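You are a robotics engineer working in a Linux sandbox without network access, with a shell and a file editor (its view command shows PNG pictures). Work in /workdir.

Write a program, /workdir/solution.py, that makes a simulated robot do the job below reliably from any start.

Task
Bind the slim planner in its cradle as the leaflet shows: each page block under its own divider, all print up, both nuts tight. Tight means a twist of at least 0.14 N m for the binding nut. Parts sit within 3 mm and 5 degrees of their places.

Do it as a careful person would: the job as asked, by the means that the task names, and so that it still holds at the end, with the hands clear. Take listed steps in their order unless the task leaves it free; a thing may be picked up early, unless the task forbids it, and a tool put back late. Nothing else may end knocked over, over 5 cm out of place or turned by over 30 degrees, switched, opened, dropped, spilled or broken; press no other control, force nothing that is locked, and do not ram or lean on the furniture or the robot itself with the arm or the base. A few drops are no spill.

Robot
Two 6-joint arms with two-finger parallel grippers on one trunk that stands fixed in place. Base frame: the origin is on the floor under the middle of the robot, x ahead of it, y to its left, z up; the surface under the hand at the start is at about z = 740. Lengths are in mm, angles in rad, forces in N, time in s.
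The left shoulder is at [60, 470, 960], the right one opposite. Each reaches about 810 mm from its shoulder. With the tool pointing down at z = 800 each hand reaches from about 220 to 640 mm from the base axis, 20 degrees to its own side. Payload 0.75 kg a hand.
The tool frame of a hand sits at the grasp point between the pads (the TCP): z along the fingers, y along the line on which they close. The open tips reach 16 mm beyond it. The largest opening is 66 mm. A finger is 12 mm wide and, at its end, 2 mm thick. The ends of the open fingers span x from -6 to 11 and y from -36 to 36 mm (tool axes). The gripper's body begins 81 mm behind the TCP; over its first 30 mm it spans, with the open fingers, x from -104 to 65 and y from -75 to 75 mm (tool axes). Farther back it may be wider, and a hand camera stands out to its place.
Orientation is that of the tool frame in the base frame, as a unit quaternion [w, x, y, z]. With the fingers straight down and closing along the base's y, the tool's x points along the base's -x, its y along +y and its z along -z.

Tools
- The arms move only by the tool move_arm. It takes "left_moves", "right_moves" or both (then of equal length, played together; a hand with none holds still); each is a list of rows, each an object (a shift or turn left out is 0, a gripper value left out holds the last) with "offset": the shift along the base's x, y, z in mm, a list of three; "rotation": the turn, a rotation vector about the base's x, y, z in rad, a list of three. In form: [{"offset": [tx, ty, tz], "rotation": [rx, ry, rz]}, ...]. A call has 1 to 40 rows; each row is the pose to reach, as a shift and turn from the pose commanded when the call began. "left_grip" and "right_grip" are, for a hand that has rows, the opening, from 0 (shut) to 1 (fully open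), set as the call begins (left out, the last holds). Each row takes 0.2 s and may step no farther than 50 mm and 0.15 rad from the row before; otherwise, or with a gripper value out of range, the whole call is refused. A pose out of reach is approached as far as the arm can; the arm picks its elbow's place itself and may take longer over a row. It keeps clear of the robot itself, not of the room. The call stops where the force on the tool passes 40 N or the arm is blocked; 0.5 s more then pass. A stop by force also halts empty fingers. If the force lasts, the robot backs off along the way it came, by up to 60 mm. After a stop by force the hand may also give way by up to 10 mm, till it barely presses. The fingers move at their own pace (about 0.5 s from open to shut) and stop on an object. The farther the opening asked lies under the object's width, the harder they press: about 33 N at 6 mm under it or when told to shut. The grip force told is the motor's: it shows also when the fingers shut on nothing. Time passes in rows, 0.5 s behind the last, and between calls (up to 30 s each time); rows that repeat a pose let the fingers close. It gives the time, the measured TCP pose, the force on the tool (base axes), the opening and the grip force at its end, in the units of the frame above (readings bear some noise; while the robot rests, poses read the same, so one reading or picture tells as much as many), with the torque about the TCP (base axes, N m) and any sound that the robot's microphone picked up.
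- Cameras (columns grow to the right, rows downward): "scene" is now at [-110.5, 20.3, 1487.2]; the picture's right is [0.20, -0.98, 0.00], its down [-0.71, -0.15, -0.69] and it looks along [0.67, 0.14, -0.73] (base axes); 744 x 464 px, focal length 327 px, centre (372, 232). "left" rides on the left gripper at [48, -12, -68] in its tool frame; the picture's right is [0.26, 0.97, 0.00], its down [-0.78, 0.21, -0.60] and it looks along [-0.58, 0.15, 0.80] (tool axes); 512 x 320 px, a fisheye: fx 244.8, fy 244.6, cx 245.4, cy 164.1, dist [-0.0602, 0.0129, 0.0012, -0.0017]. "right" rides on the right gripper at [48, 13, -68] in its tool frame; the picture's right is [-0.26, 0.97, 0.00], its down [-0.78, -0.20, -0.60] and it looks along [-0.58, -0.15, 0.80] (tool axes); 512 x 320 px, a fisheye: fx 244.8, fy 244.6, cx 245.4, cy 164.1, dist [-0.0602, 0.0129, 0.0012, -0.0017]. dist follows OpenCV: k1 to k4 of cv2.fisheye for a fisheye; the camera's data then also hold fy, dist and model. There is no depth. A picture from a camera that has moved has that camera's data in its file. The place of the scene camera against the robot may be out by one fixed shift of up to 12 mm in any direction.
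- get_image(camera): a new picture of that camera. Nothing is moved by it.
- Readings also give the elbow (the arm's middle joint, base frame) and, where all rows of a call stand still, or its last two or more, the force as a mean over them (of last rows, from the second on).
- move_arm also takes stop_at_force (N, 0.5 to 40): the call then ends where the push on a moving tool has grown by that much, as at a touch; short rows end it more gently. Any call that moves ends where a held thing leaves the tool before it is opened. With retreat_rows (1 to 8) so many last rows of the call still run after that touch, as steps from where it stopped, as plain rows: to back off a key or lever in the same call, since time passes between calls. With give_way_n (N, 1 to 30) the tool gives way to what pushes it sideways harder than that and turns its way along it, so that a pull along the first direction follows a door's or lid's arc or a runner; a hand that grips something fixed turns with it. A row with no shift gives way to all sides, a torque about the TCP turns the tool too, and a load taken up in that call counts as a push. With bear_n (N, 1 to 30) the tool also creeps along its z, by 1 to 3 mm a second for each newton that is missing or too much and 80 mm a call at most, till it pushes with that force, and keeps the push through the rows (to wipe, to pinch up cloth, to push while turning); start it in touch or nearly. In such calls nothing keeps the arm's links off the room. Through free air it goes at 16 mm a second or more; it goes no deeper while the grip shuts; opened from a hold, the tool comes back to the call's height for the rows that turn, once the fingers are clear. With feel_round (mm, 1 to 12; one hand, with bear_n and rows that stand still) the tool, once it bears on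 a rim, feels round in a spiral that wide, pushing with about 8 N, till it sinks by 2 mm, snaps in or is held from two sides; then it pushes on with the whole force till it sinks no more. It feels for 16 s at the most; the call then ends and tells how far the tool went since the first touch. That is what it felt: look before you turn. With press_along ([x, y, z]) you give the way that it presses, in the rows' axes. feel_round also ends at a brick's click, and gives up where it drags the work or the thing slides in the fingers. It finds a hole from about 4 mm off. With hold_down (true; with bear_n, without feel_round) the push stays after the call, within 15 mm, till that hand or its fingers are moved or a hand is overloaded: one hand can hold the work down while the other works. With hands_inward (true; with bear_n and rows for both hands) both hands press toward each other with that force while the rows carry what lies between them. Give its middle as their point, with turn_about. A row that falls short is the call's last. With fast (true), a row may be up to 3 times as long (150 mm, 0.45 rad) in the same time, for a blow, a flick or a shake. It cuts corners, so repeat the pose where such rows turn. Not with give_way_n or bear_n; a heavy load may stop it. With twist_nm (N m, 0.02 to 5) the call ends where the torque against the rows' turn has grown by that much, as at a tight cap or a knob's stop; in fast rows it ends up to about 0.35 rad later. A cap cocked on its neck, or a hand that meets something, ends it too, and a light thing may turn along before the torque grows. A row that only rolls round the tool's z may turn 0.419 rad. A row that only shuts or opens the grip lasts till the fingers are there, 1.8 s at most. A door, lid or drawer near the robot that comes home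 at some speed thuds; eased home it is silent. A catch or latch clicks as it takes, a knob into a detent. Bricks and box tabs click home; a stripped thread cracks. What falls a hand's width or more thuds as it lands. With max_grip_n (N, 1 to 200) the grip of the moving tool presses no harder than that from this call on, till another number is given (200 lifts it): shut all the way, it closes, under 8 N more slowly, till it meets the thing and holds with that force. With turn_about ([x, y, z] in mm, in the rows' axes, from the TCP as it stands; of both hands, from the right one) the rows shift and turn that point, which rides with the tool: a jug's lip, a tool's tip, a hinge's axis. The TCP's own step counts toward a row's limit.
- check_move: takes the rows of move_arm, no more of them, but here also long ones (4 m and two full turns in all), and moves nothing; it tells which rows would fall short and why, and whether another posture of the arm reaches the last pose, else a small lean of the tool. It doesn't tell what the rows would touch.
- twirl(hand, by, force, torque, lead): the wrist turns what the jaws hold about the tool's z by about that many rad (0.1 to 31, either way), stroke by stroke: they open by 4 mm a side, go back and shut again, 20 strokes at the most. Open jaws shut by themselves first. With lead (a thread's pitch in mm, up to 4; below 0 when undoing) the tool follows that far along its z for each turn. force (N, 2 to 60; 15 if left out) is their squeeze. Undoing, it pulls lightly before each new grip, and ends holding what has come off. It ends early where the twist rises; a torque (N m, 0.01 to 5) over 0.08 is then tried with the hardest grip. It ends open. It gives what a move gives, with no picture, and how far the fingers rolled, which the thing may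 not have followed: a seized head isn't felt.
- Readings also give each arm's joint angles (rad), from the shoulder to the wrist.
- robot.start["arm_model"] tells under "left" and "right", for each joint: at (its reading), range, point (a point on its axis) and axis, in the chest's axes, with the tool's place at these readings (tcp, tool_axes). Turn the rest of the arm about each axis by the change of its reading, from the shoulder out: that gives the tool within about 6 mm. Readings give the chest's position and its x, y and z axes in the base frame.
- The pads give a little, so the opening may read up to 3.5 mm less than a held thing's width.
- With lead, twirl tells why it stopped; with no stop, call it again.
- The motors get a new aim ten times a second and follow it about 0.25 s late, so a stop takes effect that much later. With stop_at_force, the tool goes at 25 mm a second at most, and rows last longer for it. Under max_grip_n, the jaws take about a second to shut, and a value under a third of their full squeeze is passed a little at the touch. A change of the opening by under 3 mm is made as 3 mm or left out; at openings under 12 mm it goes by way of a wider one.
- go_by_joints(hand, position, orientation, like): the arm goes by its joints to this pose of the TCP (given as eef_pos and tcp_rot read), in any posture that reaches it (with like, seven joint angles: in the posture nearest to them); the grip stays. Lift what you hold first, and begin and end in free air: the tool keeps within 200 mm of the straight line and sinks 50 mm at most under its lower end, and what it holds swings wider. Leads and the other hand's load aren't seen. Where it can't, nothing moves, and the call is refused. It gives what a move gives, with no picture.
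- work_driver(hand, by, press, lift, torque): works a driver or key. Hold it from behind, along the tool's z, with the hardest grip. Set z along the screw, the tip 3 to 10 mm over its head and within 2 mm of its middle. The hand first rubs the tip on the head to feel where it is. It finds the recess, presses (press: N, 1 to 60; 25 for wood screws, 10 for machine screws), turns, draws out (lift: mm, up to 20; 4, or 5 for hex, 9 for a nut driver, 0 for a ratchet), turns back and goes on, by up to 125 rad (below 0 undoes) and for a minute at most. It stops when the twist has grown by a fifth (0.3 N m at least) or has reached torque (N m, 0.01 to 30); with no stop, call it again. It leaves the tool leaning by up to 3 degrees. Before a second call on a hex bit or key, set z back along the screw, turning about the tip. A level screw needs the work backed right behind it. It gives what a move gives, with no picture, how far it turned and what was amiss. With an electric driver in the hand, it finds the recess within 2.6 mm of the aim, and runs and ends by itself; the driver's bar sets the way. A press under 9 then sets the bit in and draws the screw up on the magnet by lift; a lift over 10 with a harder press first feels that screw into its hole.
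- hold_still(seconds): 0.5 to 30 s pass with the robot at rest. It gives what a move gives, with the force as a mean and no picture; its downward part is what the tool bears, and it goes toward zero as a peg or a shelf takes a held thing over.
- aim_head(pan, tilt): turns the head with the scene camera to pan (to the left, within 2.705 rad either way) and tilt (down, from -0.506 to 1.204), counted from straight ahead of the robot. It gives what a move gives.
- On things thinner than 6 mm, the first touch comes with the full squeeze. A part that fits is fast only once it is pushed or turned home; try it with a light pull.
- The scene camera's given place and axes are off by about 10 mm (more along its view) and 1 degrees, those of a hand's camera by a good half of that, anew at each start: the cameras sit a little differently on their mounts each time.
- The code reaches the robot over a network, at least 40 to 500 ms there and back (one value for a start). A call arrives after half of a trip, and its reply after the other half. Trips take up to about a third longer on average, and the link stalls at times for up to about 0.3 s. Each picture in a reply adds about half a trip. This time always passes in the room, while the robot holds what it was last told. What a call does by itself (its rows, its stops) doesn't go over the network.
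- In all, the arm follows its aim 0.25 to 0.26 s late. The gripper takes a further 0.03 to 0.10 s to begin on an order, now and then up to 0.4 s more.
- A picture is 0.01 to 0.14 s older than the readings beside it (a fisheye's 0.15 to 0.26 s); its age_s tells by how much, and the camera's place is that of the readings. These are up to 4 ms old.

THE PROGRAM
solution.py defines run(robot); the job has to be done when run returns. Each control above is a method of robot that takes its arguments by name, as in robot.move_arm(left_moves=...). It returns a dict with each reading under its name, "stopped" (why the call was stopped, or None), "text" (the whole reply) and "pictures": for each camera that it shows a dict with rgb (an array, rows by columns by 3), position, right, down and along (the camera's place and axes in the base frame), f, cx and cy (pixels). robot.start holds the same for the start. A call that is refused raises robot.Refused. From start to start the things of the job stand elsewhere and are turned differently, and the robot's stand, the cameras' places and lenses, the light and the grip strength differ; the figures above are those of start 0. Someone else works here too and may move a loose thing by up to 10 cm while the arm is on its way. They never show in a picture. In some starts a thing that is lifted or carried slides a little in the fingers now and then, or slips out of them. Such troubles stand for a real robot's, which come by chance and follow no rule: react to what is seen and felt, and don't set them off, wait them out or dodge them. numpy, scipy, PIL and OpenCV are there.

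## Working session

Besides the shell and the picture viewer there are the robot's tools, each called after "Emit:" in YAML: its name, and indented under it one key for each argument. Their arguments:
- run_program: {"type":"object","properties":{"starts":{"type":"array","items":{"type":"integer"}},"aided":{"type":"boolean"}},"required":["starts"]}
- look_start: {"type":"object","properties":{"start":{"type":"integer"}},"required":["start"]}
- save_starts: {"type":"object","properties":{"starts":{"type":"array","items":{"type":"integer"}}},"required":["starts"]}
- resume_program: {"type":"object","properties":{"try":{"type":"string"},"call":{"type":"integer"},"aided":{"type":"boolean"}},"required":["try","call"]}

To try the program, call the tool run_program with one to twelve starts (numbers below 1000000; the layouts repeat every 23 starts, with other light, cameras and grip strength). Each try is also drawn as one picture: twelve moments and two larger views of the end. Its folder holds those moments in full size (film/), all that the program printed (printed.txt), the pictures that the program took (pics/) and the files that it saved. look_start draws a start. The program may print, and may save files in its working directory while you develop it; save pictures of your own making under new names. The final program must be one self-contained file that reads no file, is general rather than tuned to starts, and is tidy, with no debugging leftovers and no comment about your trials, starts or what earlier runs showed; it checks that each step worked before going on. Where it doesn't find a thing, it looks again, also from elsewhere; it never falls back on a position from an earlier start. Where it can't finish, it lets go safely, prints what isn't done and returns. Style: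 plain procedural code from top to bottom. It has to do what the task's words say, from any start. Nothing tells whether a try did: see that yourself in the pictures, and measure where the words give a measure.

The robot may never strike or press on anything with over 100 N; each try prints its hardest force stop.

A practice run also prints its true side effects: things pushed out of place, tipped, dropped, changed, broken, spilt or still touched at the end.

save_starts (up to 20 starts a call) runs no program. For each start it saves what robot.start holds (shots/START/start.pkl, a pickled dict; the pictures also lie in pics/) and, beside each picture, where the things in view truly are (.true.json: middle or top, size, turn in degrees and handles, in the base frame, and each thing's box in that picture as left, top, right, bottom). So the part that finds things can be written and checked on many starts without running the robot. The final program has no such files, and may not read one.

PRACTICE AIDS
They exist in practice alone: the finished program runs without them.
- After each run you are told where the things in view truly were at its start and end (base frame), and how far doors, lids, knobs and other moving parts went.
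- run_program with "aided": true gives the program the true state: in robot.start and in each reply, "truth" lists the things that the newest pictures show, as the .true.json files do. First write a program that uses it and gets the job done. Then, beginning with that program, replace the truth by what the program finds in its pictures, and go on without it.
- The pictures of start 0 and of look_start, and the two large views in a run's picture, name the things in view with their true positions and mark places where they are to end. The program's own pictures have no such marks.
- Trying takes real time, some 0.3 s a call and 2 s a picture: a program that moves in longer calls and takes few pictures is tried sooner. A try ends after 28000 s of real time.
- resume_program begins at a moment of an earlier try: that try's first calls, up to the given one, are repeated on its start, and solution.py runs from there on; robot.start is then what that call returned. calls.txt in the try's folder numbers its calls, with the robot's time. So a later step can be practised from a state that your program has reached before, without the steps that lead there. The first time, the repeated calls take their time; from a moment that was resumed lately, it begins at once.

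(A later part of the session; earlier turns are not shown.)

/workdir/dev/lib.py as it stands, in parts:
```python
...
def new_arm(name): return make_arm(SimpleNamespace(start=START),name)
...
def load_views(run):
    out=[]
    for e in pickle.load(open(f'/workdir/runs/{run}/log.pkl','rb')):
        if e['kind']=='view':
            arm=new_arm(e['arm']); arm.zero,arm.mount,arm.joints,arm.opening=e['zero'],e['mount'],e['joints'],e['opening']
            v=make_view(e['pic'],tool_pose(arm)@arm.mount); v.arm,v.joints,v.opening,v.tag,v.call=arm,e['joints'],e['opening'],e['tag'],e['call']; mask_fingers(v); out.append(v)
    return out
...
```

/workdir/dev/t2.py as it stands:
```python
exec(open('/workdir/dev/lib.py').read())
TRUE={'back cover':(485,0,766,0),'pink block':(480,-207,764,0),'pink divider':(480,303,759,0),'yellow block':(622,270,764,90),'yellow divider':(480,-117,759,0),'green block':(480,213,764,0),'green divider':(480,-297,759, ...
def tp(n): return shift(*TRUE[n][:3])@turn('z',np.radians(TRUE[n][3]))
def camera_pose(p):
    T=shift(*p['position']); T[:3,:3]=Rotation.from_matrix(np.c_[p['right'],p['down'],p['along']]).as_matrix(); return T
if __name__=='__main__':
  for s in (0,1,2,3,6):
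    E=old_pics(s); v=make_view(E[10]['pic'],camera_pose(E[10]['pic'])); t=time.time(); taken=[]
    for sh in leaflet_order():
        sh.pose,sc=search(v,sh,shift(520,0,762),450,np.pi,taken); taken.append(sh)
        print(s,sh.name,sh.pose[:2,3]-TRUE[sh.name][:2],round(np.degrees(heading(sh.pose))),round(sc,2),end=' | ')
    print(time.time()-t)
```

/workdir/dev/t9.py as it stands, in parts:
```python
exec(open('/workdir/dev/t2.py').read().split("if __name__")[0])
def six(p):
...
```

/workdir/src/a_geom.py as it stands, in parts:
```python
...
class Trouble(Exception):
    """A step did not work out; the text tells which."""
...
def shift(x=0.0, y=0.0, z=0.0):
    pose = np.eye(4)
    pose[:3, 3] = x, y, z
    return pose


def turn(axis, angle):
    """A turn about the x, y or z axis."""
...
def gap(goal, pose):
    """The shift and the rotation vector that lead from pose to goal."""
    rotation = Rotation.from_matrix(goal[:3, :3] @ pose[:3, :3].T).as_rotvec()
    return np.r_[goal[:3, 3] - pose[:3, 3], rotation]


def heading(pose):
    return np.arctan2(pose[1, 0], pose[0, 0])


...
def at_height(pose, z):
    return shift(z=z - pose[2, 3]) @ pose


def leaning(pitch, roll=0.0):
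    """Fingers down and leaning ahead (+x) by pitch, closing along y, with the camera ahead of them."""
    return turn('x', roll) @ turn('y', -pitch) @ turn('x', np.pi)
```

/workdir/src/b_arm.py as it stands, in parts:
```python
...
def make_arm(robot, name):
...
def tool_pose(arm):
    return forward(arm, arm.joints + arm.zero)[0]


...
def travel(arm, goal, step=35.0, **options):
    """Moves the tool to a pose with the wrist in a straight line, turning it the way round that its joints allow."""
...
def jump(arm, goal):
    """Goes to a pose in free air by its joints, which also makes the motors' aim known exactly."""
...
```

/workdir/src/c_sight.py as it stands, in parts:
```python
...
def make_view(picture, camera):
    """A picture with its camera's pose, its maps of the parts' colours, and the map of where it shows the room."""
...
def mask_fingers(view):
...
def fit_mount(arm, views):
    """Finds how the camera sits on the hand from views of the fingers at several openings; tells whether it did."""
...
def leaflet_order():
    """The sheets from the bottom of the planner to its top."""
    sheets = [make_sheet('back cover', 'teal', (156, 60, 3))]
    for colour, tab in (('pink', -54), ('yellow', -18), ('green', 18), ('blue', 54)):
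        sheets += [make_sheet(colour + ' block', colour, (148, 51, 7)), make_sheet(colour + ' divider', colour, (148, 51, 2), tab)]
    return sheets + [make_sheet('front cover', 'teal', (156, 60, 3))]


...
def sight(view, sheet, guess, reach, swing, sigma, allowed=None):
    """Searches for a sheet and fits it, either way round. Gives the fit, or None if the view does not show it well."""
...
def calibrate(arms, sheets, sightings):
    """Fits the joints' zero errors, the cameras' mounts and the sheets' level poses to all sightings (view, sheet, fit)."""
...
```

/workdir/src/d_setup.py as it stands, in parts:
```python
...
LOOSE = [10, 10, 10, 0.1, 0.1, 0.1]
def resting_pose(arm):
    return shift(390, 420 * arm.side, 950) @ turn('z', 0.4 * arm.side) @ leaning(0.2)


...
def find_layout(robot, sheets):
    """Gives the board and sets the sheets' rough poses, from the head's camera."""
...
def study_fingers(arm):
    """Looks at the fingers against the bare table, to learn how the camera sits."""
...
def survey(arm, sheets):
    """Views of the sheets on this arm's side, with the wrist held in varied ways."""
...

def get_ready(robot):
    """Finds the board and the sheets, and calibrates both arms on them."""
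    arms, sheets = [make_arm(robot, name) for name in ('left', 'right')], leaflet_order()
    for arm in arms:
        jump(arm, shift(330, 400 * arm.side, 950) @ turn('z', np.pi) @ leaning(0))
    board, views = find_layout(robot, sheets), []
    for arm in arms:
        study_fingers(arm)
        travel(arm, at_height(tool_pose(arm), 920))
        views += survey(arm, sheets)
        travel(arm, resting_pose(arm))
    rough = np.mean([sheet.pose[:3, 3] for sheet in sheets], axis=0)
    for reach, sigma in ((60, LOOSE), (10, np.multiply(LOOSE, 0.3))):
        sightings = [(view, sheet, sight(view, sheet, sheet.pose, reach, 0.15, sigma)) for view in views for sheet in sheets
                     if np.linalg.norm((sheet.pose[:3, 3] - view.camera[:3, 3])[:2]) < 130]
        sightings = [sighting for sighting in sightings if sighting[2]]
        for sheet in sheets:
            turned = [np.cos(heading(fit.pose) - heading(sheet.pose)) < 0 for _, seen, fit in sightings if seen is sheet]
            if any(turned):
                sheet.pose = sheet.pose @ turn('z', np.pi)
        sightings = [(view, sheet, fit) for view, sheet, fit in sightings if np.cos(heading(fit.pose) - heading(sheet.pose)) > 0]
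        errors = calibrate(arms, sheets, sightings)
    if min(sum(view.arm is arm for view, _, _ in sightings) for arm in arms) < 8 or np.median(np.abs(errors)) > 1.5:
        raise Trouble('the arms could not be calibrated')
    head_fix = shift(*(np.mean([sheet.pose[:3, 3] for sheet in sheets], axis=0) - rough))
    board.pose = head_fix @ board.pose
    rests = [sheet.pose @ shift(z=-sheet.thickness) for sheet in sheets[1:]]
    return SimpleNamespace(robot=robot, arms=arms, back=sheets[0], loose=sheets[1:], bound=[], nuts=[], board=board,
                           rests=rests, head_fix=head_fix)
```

View /workdir/m1.png

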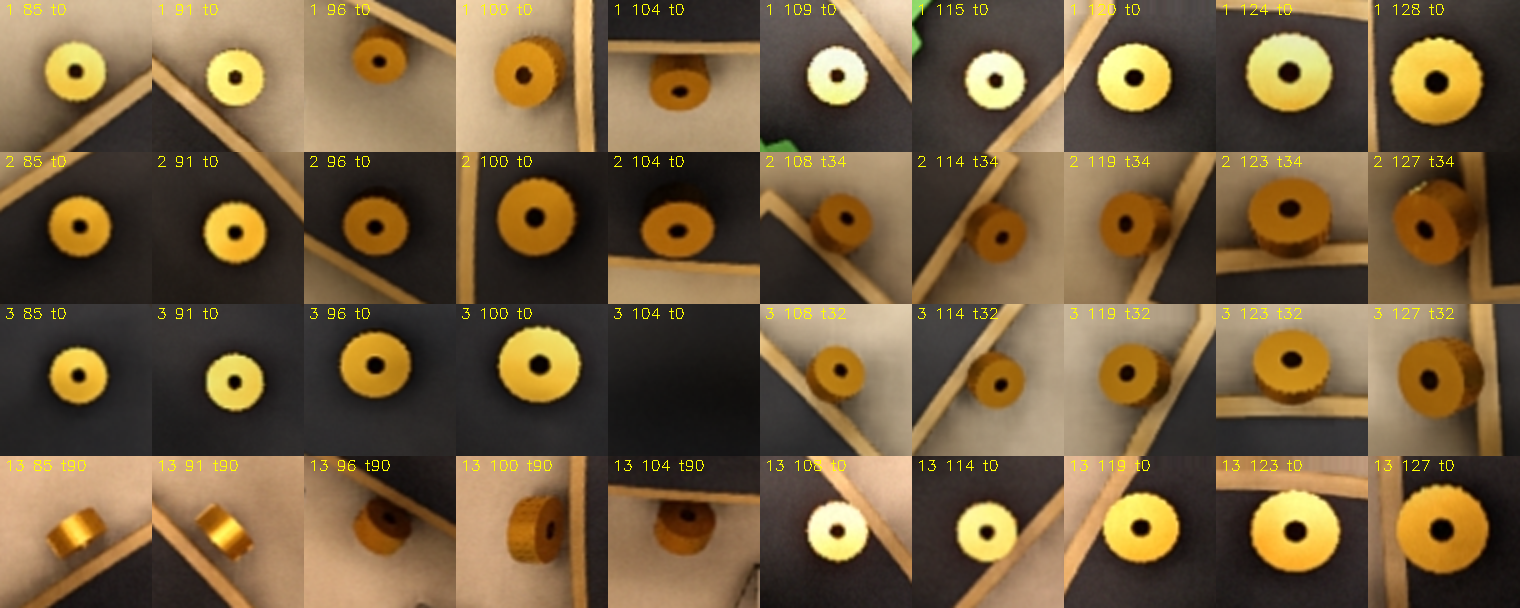

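View /workdir/m.png

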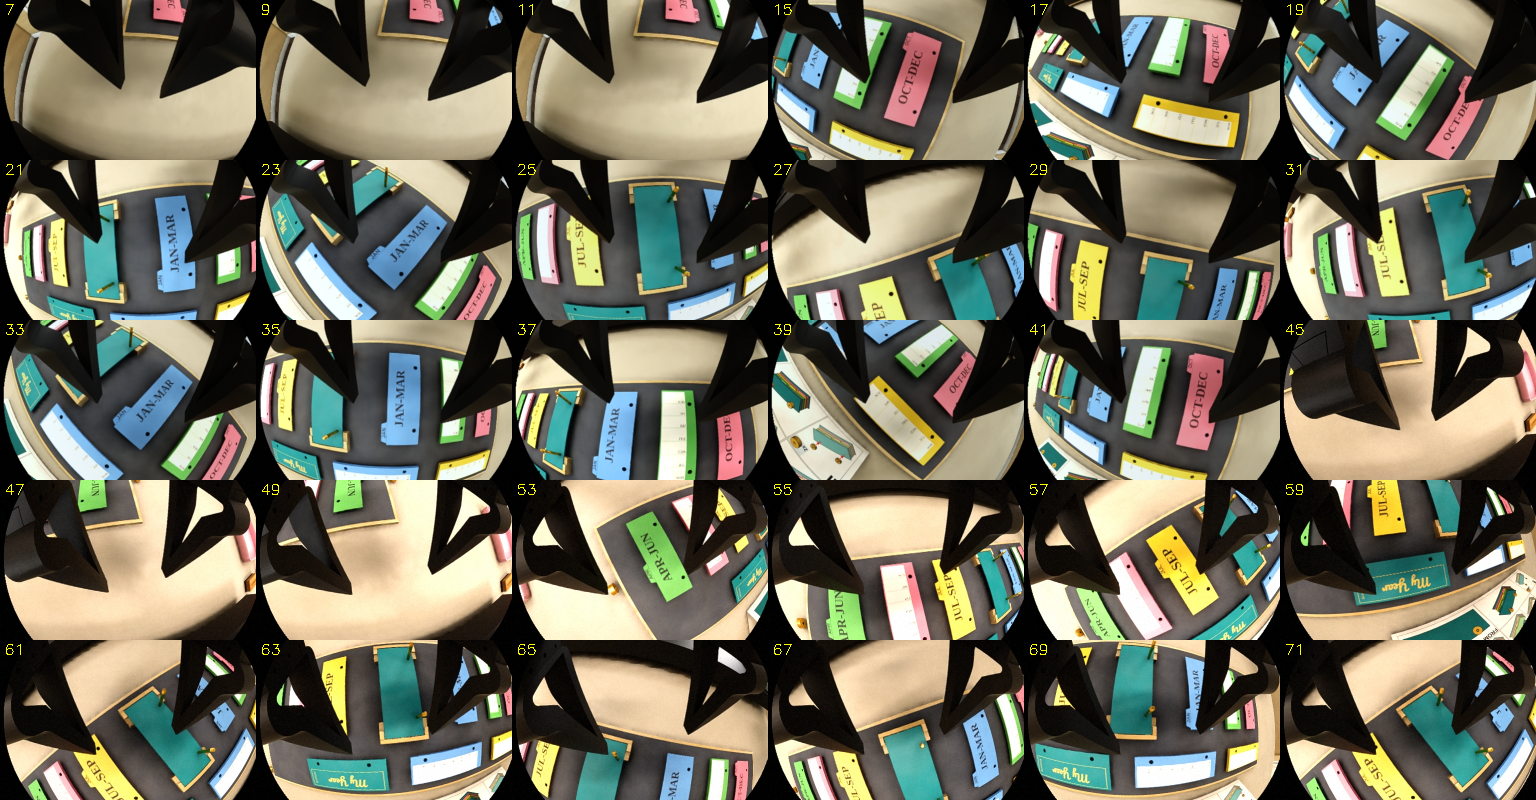

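```bash
cd /workdir && python3 - <<'EOF'
s=open('/workdir/src/d_setup.py').read()
a=s.index("def get_ready")
s=s[:a]+'''def learn_from(views, arms, sheets):
    """Finds the sheets in the survey's views and calibrates on them; tells whether that worked."""
    for reach, sigma in ((60, LOOSE), (24, LOOSE), (10, np.multiply(LOOSE, 0.3))):
        sightings = [(view, sheet, sight(view, sheet, sheet.pose, reach, 0.15, sigma)) for view in views for sheet in sheets
                     if np.linalg.norm((sheet.pose[:3, 3] - view.camera[:3, 3])[:2]) < 160]
        sightings = [sighting for sighting in sightings if sighting[2]]
        for sheet in sheets:
            if any(seen is sheet and np.cos(heading(fit.pose) - heading(sheet.pose)) < 0 for _, seen, fit in sightings):
                sheet.pose = sheet.pose @ turn('z', np.pi)
        sightings = [(view, sheet, fit) for view, sheet, fit in sightings if np.cos(heading(fit.pose) - heading(sheet.pose)) > 0]
        errors = calibrate(arms, sheets, sightings)
        if DEBUG: DEBUG(sightings, errors)
    return min(sum(view.arm is arm for view, _, _ in sightings) for arm in arms) >= 8 and np.median(np.abs(errors)) < 1.5
DEBUG = None


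def get_ready(robot):
    """Finds the board and the sheets, and calibrates both arms on them."""
    arms, sheets = [make_arm(robot, name) for name in ('left', 'right')], leaflet_order()
    for arm in arms:
        jump(arm, shift(330, 400 * arm.side, 950) @ turn('z', np.pi) @ leaning(0))
    board, views = find_layout(robot, sheets), []
    for arm in arms:
        study_fingers(arm)
        travel(arm, at_height(tool_pose(arm), 920))
        views += survey(arm, sheets)
        travel(arm, resting_pose(arm))
    rough = np.mean([sheet.pose[:3, 3] for sheet in sheets], axis=0)
    if not learn_from(views, arms, sheets):
        raise Trouble('the arms could not be calibrated')
    head_fix = shift(*(np.mean([sheet.pose[:3, 3] for sheet in sheets], axis=0) - rough))
    board.pose = head_fix @ board.pose
    rests = [sheet.pose @ shift(z=-sheet.thickness) for sheet in sheets[1:]]
    return SimpleNamespace(robot=robot, arms=arms, back=sheets[0], loose=sheets[1:], bound=[], nuts=[], board=board,
                           rests=rests, head_fix=head_fix)
'''
open('/workdir/src/d_setup.py','w').write(s)
EOF
cat > dev/t11.py <<'EOF'
exec(open('/workdir/dev/t2.py').read().split("if __name__")[0])
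def six(p):
    g=gap(p,np.eye(4)); return np.r_[g[:3],np.degrees(g[3:])]
def replay(run,verbose=True):
    global overview,DEBUG
    LOG=pickle.load(open(f'/workdir/runs/{run}/log.pkl','rb')); sc=[e for e in LOG if e['kind']=='scene'][0]['pic']
    overview=lambda *a:make_view(sc,camera_pose(sc))
    sheets=leaflet_order(); board=find_layout(None,sheets); arms={n:new_arm(n) for n in('left','right')}; views=[]
    if verbose: print(run,[(s.pose[:2,3]-TRUE[s.name][:2]).round().tolist()+[round(np.degrees(heading(s.pose)))] for s in sheets])
    def mk(e):
        a=arms[e['arm']]; a.joints,a.opening=e['joints'],e['opening']; v=make_view(e['pic'],tool_pose(a)@a.mount); v.arm,v.joints,v.opening,v.call=a,a.joints,a.opening,e['call']; mask_fingers(v); return v
    for n,a in arms.items():
        E=[e for e in LOG if e['kind']=='view' and e['arm']==n and not e['zero'].any()]
        ok=fit_mount(a,[mk(e) for e in E[:3]]); views+=[mk(e) for e in E[3:]]
    def dbg(S,err):
        global LAST; LAST=S
        if verbose: print('  ',[sum(v.arm is a for v,_,_ in S) for a in arms.values()],'median %.2f out %.3f'%(np.median(np.abs(err)),np.mean(np.abs(err)>3)),[sum(x is s for _,x,_ in S) for s in sheets])
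    DEBUG=dbg; t=time.time(); ok=learn_from(views,list(arms.values()),sheets)
    print(run,ok,round(time.time()-t),'s',*[a.zero*1000 for a in arms.values()]); print('   dz',np.array([s.pose[2,3]-TRUE[s.name][2] for s in sheets]),'dh',np.array([np.degrees(heading(s.pose))-TRUE[s.name][3] for s in sheets]).round(1))
    return arms,sheets,views,board
if __name__=='__main__':
    for r in sys.argv[1:]: replay(r)
EOF
python3 dev/t11.py 014_start6 014_start1 014_start2 014_start3 014_start13 013_start0
```

```text
014_start6 [[11.0, -23.0, 2], [-5.0, -23.0, -1], [10.0, -17.0, -1], [15.0, -17.0, 89], [-2.0, -23.0, -5], [13.0, -14.0, -1], [-2.0, -29.0, -1], [9.0, -22.0, 89], [4.0, -20.0, -1], [-3.0, -27.0, 89]]
   [31, 28] median 1.72 out 0.317 [10, 2, 4, 4, 9, 9, 3, 6, 8, 4]
   [34, 29] median 1.57 out 0.318 [14, 2, 4, 4, 9, 8, 3, 5, 9, 5]
   [34, 29] median 1.60 out 0.295 [14, 2, 4, 4, 9, 8, 3, 5, 9, 5]
014_start6 False 16 s [ 14.63  -4.71  -2.36 -26.56  16.85 -83.86] [ 15.85   7.25  15.69 -46.61  13.43  18.16]
   dz [6.11 6.15 1.88 1.95 2.97 3.55 7.92 5.35 4.22 1.93] dh [-0.7 -1.4 -0.4 -0.3 -0.8 -0.4 -0.1 -0.  -0.3 -0.2]
014_start1 [[15.0, 11.0, 0], [23.0, 14.0, 0], [5.0, 14.0, 0], [10.0, 20.0, 90], [5.0, 11.0, 0], [11.0, 17.0, 0], [11.0, 11.0, 0], [10.0, 18.0, 90], [5.0, 14.0, 0], [7.0, 13.0, 90]]
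   [34, 32] median 0.94 out 0.169 [16, 3, 4, 4, 9, 9, 3, 5, 8, 5]
   [34, 33] median 0.92 out 0.188 [15, 4, 5, 4, 9, 8, 3, 6, 8, 5]
   [35, 35] median 0.99 out 0.181 [15, 4, 5, 5, 9, 8, 3, 6, 10, 5]
014_start1 True 17 s [ 35.61   8.01 -16.15 -62.22 -26.87  19.69] [-20.97   5.38  -6.68  24.99  26.49  -2.15]
   dz [1.25 2.08 0.66 0.15 1.67 1.2  1.96 1.83 0.45 1.02] dh [-0.8 -0.7 -0.8 -0.4 -0.9 -0.6 -0.6 -0.5 -0.6 -0.6]
014_start2 [[12.0, -3.0, 0], [8.0, -0.0, 0], [2.0, -6.0, 0], [1.0, -6.0, 90], [5.0, -0.0, 0], [8.0, -3.0, 0], [5.0, 3.0, 0], [1.0, -2.0, 90], [2.0, -3.0, 0], [-5.0, -1.0, 90]]
   [33, 28] median 0.85 out 0.106 [14, 6, 3, 4, 10, 10, 3, 6, 1, 4]
   [36, 30] median 0.83 out 0.120 [16, 6, 4, 4, 10, 9, 3, 6, 4, 4]
   [41, 32] median 0.79 out 0.107 [16, 7, 4, 4, 10, 9, 3, 6, 10, 4]
014_start2 True 18 s [ -7.3   -1.32  -1.18  34.82 -27.7   -2.93] [  8.99  18.4  -13.83 -50.74   8.35 -29.41]
   dz [-0.93 -0.33 -0.49 -0.26 -1.62 -0.47 -0.34 -0.94 -1.43 -1.83] dh [-0.4 -0.4 -0.3 -0.2 -0.4 -0.3  0.  -0.2 -0.3 -0.2]
014_start3 [[31.0, -9.0, 1], [36.0, -12.0, -2], [15.0, -6.0, 1], [23.0, -3.0, 95], [24.0, -9.0, 1], [21.0, -3.0, 1], [30.0, -15.0, -2], [26.0, -2.0, 91], [18.0, -6.0, 1], [26.0, -10.0, 91]]
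   [37, 32] median 1.17 out 0.190 [13, 6, 5, 4, 10, 9, 4, 6, 7, 5]
   [37, 37] median 1.20 out 0.180 [14, 8, 3, 4, 10, 8, 4, 6, 9, 8]
   [38, 37] median 1.23 out 0.182 [14, 8, 3, 4, 11, 8, 4, 6, 9, 8]
014_start3 True 19 s [-10.48   2.94   3.6   27.49  10.21   5.52] [ 13.33  12.06   3.6  -52.23  11.71  30.92]
   dz [-0.93 -0.28 -1.82 -2.41 -1.72 -1.2  -0.21 -2.84 -1.24 -2.38] dh [-0.2 -0.4 -0.   0.2 -0.2  0.1  0.5  0.2  0.1  0.1]
014_start13 [[7.0, -1.0, 1], [3.0, 2.0, 1], [-9.0, 2.0, 1], [-1.0, 8.0, 88], [3.0, -1.0, 1], [3.0, 5.0, 1], [6.0, -4.0, 1], [2.0, 6.0, 91], [-3.0, 2.0, 1], [-1.0, 1.0, 91]]
   [30, 24] median 0.40 out 0.006 [12, 5, 4, 4, 10, 9, 3, 5, 1, 1]
   [31, 28] median 0.42 out 0.003 [14, 6, 4, 4, 11, 8, 3, 6, 1, 2]
   [39, 34] median 0.41 out 0.009 [14, 6, 4, 4, 10, 8, 3, 6, 14, 4]
014_start13 True 17 s [-11.23  -5.03  -5.11  49.06   1.35   3.59] [ 21.75   3.14  -1.12 -82.24   7.27  -6.02]
   dz [ 2.24  0.33  1.95  2.85  0.56  1.96 -0.53  2.86  1.74 -0.41] dh [-0.2 -0.4 -0.1 -0.2 -0.3 -0.3 -0.4 -0.3 -0.3 -0.2]
013_start0 [[21.0, 2.0, 0], [32.0, -1.0, 0], [14.0, 8.0, 0], [22.0, 14.0, 90], [14.0, 2.0, 0], [23.0, 11.0, 0], [17.0, -4.0, 0], [22.0, 9.0, 90], [14.0, 5.0, 0], [16.0, 1.0, 90]]
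   [34, 31] median 0.62 out 0.070 [12, 6, 4, 5, 7, 9, 3, 7, 8, 4]
   [35, 30] median 0.64 out 0.062 [13, 5, 4, 5, 7, 8, 3, 8, 7, 5]
   [36, 33] median 0.58 out 0.061 [14, 5, 4, 5, 7, 8, 3, 8, 10, 5]
013_start0 True 17 s [ -6.85  -3.7    1.09  16.9   45.4  -20.93] [  6.4  -11.51  15.05   1.29   7.19  19.77]
   dz [ 2.15  0.39  0.61  2.05  0.66  1.   -0.27  1.23  0.31  0.99] dh [0.2 0.1 0.2 0.2 0.3 0.1 0.  0.1 0.1 0.1]
```

```bash
cd /workdir; ls; ls src dev runs; wc -l src/*.py; cat src/a_geom.py src/b_arm.py
```

```text
__pycache__
dev
m.png
m1.png
pics
runs
shots
solution.py
src
start0
dev:
an1.pkl
an1.py
an2.py
an3.py
an4.py
an5.py
an6.py
an7.py
b.sh
base.py
cal0.pkl
cal1.pkl
cal2.pkl
cal3.pkl
cal6.pkl
exp.py
geo.py
hooks.py
kin.py
lib.py
mont.py
plot.py
scenefit.py
show.py
t1.py
t10.py
t11.py
t2.py
t3.py
t4.py
t5.py
t6.py
t7.py
t8.py
t9.py
vis0.py

runs:
002_start1
003_start0
004_start0
005_start0
006_start1
007_start0
007_start1
009_start0
009_start1
009_start2
009_start3
009_start6
010_start0
011_start0
012_start0
013_start0
014_start1
014_start13
014_start2
014_start3
014_start6

src:
a_geom.py
b_arm.py
c_sight.py
d_setup.py
e_sheets.py
   79 src/a_geom.py
  190 src/b_arm.py
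  298 src/c_sight.py
  133 src/d_setup.py
  323 src/e_sheets.py
 1023 total
import itertools
from types import SimpleNamespace

import cv2
import numpy as np
from scipy.ndimage import gaussian_filter1d, map_coordinates
from scipy.optimize import least_squares
from scipy.spatial.transform import Rotation


class Trouble(Exception):
    """A step did not work out; the text tells which."""


# ---------------------------------------------------------------- poses (4 x 4, mm and rad)

def shift(x=0.0, y=0.0, z=0.0):
    pose = np.eye(4)
    pose[:3, 3] = x, y, z
    return pose


def turn(axis, angle):
    """A turn about the x, y or z axis."""
    i = 'xyz'.index(axis)
    j, k = (i + 1) % 3, (i + 2) % 3
    pose = np.eye(4)
    pose[j, j] = pose[k, k] = np.cos(angle)
    pose[k, j] = np.sin(angle)
    pose[j, k] = -pose[k, j]
    return pose


def twist(six):
    """The pose for a shift and a rotation vector."""
    pose = shift(*six[:3])
    pose[:3, :3] = Rotation.from_rotvec(six[3:6]).as_matrix()
    return pose


def inverse(pose):
    back = np.eye(4)
    back[:3, :3] = pose[:3, :3].T
    back[:3, 3] = -pose[:3, :3].T @ pose[:3, 3]
    return back


def apply(pose, points):
    return np.asarray(points, float) @ pose[:3, :3].T + pose[:3, 3]


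def gap(goal, pose):
    """The shift and the rotation vector that lead from pose to goal."""
    rotation = Rotation.from_matrix(goal[:3, :3] @ pose[:3, :3].T).as_rotvec()
    return np.r_[goal[:3, 3] - pose[:3, 3], rotation]


def heading(pose):
    return np.arctan2(pose[1, 0], pose[0, 0])


def tilt(pose):
    return np.arccos(np.clip(pose[2, 2], -1, 1))


def level(pose):
    """The pose without its tilt."""
    return shift(*pose[:3, 3]) @ turn('z', heading(pose))


def at_height(pose, z):
    return shift(z=z - pose[2, 3]) @ pose


def leaning(pitch, roll=0.0):
    """Fingers down and leaning ahead (+x) by pitch, closing along y, with the camera ahead of them."""
    return turn('x', roll) @ turn('y', -pitch) @ turn('x', np.pi)


# ---------------------------------------------------------------- the arms

UPPER_ARM, FOREARM, HAND = (59.5, 300.0), 300.0, 199.8
FULL_OPENING = 66.0
JOINT_LOW = np.array([-3.0, -1.7, 0.36, -2.9, 0.12, -2.98])
JOINT_HIGH = np.array([3.0, 1.22, 3.0, 2.9, 2.1, 2.98])
JOINT_SCATTER = np.array([0.8, 2.0, 2.5, 2.0, 2.5, 2.5]) / 1000
JOINT_SETS = [np.flatnonzero(used) for used in itertools.product((0, 1), repeat=6) if any(used)]


def make_arm(robot, name):
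    side = 1 if name == 'left' else -1
    shoulder = np.add(robot.start['arm_model'][name]['point'][1], robot.start['chest position'])
    right, along = np.array([0.2562 * side, 0.9666, 0.0]), np.array([-0.577, 0.153 * side, 0.802])
    mount = shift(47.8, -12.3 * side, -67.7)
    mount[:3, :3] = Rotation.from_matrix(np.c_[right, np.cross(along, right), along]).as_matrix()
    arm = SimpleNamespace(robot=robot, name=name, side=side, shoulder=shoulder, mount=mount, zero=np.zeros(6))
    take_reading(arm, robot.start)
    arm.aim = arm.joints.copy()
    return arm


def forward(arm, joints):
    """The tool's pose at these joint angles, and the pose of each joint's axis (along its z)."""
    waist = shift(*arm.shoulder) @ turn('z', -arm.side * joints[0])
    upper = waist @ turn('y', joints[1])
    fore = upper @ shift(UPPER_ARM[0], 0, UPPER_ARM[1]) @ turn('y', joints[2])
    wrist = fore @ shift(z=FOREARM) @ turn('z', -arm.side * joints[3])
    hand = wrist @ turn('y', joints[4])
    tool = hand @ turn('z', -arm.side * joints[5]) @ shift(z=HAND)
    axes = [-arm.side * waist[:3, 2], upper[:3, 1], fore[:3, 1], -arm.side * wrist[:3, 2], hand[:3, 1],
            -arm.side * tool[:3, 2]]
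    return tool, np.array(axes), np.array([link[:3, 3] for link in (waist, upper, fore, wrist, hand, hand)])


def jacobian(arm, joints, point):
    """How a point that rides with the tool shifts, and the tool turns, with each joint."""
    _, axes, pivots = forward(arm, joints)
    return np.c_[np.cross(axes, point - pivots), axes].T


def joints_for(arm, tool):
    """The joint readings at which the tool truly has this pose, or None if it is out of reach."""
    out = apply(tool, [0, 0, -HAND]) - arm.shoulder
    upper, span = np.hypot(*UPPER_ARM), np.linalg.norm(out)
    if not 100 < span < upper + FOREARM:
        return None
    bearing, slope = np.arctan2(out[1], out[0]), np.arctan2(np.hypot(out[0], out[1]), out[2])
    shoulder = slope - np.arccos((upper ** 2 + span ** 2 - FOREARM ** 2) / (2 * upper * span)) - np.arctan2(*UPPER_ARM)
    fore = slope + np.arccos((FOREARM ** 2 + span ** 2 - upper ** 2) / (2 * FOREARM * span))
    wrist = (inverse(turn('z', bearing) @ turn('y', fore)) @ tool)[:3, :3]
    swivel, bend, roll = np.arctan2(wrist[1, 2], wrist[0, 2]), np.arccos(wrist[2, 2]), np.arctan2(wrist[2, 1], -wrist[2, 0])
    joints = np.array([-arm.side * bearing, shoulder, fore - shoulder, -arm.side * swivel, bend, -arm.side * roll])
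    joints -= arm.zero
    return joints if (joints > JOINT_LOW).all() and (joints < JOINT_HIGH).all() else None


def in_reach(arm, tool, spare=0.12):
    """Whether the arm gets there with so many rad to spare in every joint."""
    joints = joints_for(arm, tool)
    return joints is not None and (joints > JOINT_LOW + spare).all() and (joints < JOINT_HIGH - spare).all()


def take_reading(arm, reply):
    """Keeps the opening, and the joint angles refined by the finer reading of the tool's pose."""
    joints = np.delete(reply[arm.name + '_joint angles'], 2)
    read = shift(*reply[arm.name + '_eef_pos'])
    read[:3, :3] = Rotation.from_quat(np.roll(reply[arm.name + '_tcp_rot'], -1)).as_matrix()
    weight = np.array([0.01, 0.01, 0.01, 1, 1, 1])
    slope = jacobian(arm, joints, read[:3, 3]) * weight[:, None]
    arm.joints = joints + np.linalg.solve(slope.T @ slope + np.eye(6), slope.T @ (gap(read, forward(arm, joints)[0]) * weight))
    arm.opening = reply[arm.name + '_grip_width']
    arm.reply = reply


def tool_pose(arm):
    return forward(arm, arm.joints + arm.zero)[0]


def friction_lead(arm, joints, way):
    """How far each motor's aim must lie from its joint to move it this way (1, -1; 0 to leave it at rest)."""
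    sag = 4.4e-5 * np.linalg.norm((forward(arm, joints)[0][:3, 3] - arm.shoulder)[:2])
    middle = np.array([0.0, -sag - 0.001, -0.008, 0.0, 0.0, 0.0])
    return middle + way * np.array([0.002, sag - 0.002, 0.006, 0.003, 0.004, 0.004])


def send(arm, aims, **options):
    """Plays a list of motor aims (joint angles) as rows, in as many calls as that takes."""
    poses, last = [], arm.aim
    for aim in aims:
        step = gap(forward(arm, aim)[0], forward(arm, last)[0])
        count = int(max(np.linalg.norm(step[:3]) / 42, np.linalg.norm(step[3:]) / 0.13)) + 1
        poses += [last + (aim - last) * (i + 1) / count for i in range(count)]
        last = aim
    for first in range(0, len(poses), 22):
        batch, start = poses[first:first + 22], forward(arm, arm.aim)[0]
        steps = [gap(forward(arm, aim)[0], start) for aim in batch]
        rows = [{'offset': step[:3].tolist(), 'rotation': step[3:].tolist()} for step in steps]
        reply = arm.robot.move_arm(**{arm.name + '_moves': rows}, **options)
        take_reading(arm, reply)
        arm.aim = batch[-1]
        if reply['stopped'] or 'out of reach' in reply['text']:
            arm.aim = arm.joints.copy()
            raise Trouble(f"the {arm.name} arm did not get through: {reply['stopped'] or 'out of reach'}")


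def follow(arm, path, **options):
    """Takes the joints along a path, each led by its friction the way that it is going."""
    aims, last = [], arm.joints
    for joints in path:
        aims.append(joints + friction_lead(arm, joints, np.clip((joints - last) / 0.002, -1, 1)))
        last = joints
    send(arm, aims, **options)


def travel(arm, goal, step=35.0, **options):
    """Moves the tool to a pose with the wrist in a straight line, turning it the way round that its joints allow."""
    end = None if goal is None else joints_for(arm, goal)
    if end is None:
        raise Trouble(f'a place is out of the {arm.name} arm\'s reach')
    start = tool_pose(arm)
    wrists = apply(start, [0, 0, -HAND]), apply(goal, [0, 0, -HAND])
    leans = [turn('z', -heading(pose)) @ shift(*-pose[:3, 3]) @ pose for pose in (start, goal)]
    lean = gap(leans[1], leans[0])
    short = (heading(goal) - heading(start) + np.pi) % (2 * np.pi) - np.pi
    for swing in (short, short - 2 * np.pi * np.sign(short)):
        count = int(max(np.linalg.norm(wrists[1] - wrists[0]) / step, np.hypot(swing, np.linalg.norm(lean)) / 0.11)) + 1
        path = [joints_for(arm, shift(*wrists[0] + share * (wrists[1] - wrists[0])) @ turn('z', heading(start) + share * swing)
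                           @ twist(share * lean) @ leans[0] @ shift(z=HAND)) for share in np.arange(1, count + 1) / count]
        path = [joints for joints in path if joints is not None]
        if np.abs(np.diff([arm.joints] + path, axis=0)).max() < 1.0:
            return follow(arm, path, **options)
    follow(arm, np.linspace(arm.joints, end, int(np.abs(end - arm.joints).max() / 0.08) + 2)[1:], **options)


def nudge(arm, error, point, weight):
    """One small correction, made with those joints that are likely to leave the least weighted error."""
    slope, wanted, best = weight @ jacobian(arm, arm.joints + arm.zero, point), weight @ error, None
    for used in JOINT_SETS:
        part = slope[:, used]
        step = np.linalg.solve(part.T @ part + np.eye(len(used)) * 100, part.T @ wanted)
        left = np.sum((wanted - part @ step) ** 2) + np.sum((part * JOINT_SCATTER[used]) ** 2) + 100 * step @ step
        if best is None or left < best[0]:
            best = left, used, step
    step = np.zeros(6)
    step[best[1]] = best[2]
    move_joints(arm, step)


def move_joints(arm, step, **options):
    """Moves some joints a little while the others stay at rest."""
    way = np.sign(step)
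    lead, present = friction_lead(arm, arm.joints, way), arm.aim - arm.joints
    lead += way * np.clip(way * (present - lead), 0, 0.012)
    send(arm, [arm.joints + step + lead], **options)


def settle(arm, goal, tolerance, held=np.eye(4), tries=10, on_arc=False):
    """Corrects until what is held at this place in the tool lies within tolerance (across, height, tilt, heading) of goal.

    With on_arc, it may stand higher or lower along the arc on which the shoulder alone moves it."""
    weight = np.diag(1 / np.array(tolerance)[[0, 0, 1, 2, 2, 3]])
    if on_arc:
        arc = jacobian(arm, arm.joints + arm.zero, goal[:3, 3])[:3, 1]
        weight[:2, 2] = -arc[:2] / arc[2] / tolerance[0]
    for attempt in range(tries + 1):
        now = tool_pose(arm) @ held
        error = gap(goal, now)
        if np.hypot(*(weight @ error)[:2]) < 1 and np.abs(weight @ error).max() < 1:
            return True
        if attempt < tries:
            nudge(arm, error, now[:3, 3], weight)
    return False


def set_grip(arm, opening, force=200, wait=3):
    """Opens or shuts the fingers to so many mm while the arm rests."""
    rest = arm.joints + friction_lead(arm, arm.joints, 0)
    send(arm, [rest] * wait, max_grip_n=force, **{arm.name + '_grip': min(opening / FULL_OPENING, 1.0)})


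def jump(arm, goal):
    """Goes to a pose in free air by its joints, which also makes the motors' aim known exactly."""
    arm.aim = joints_for(arm, goal)
    pose = forward(arm, arm.aim)[0]
    orientation = np.roll(Rotation.from_matrix(pose[:3, :3]).as_quat(), 1)
    take_reading(arm, arm.robot.go_by_joints(hand=arm.name, position=pose[:3, 3].tolist(),
                                             orientation=orientation.tolist(), like=np.insert(arm.aim, 2, 0).tolist()))
```

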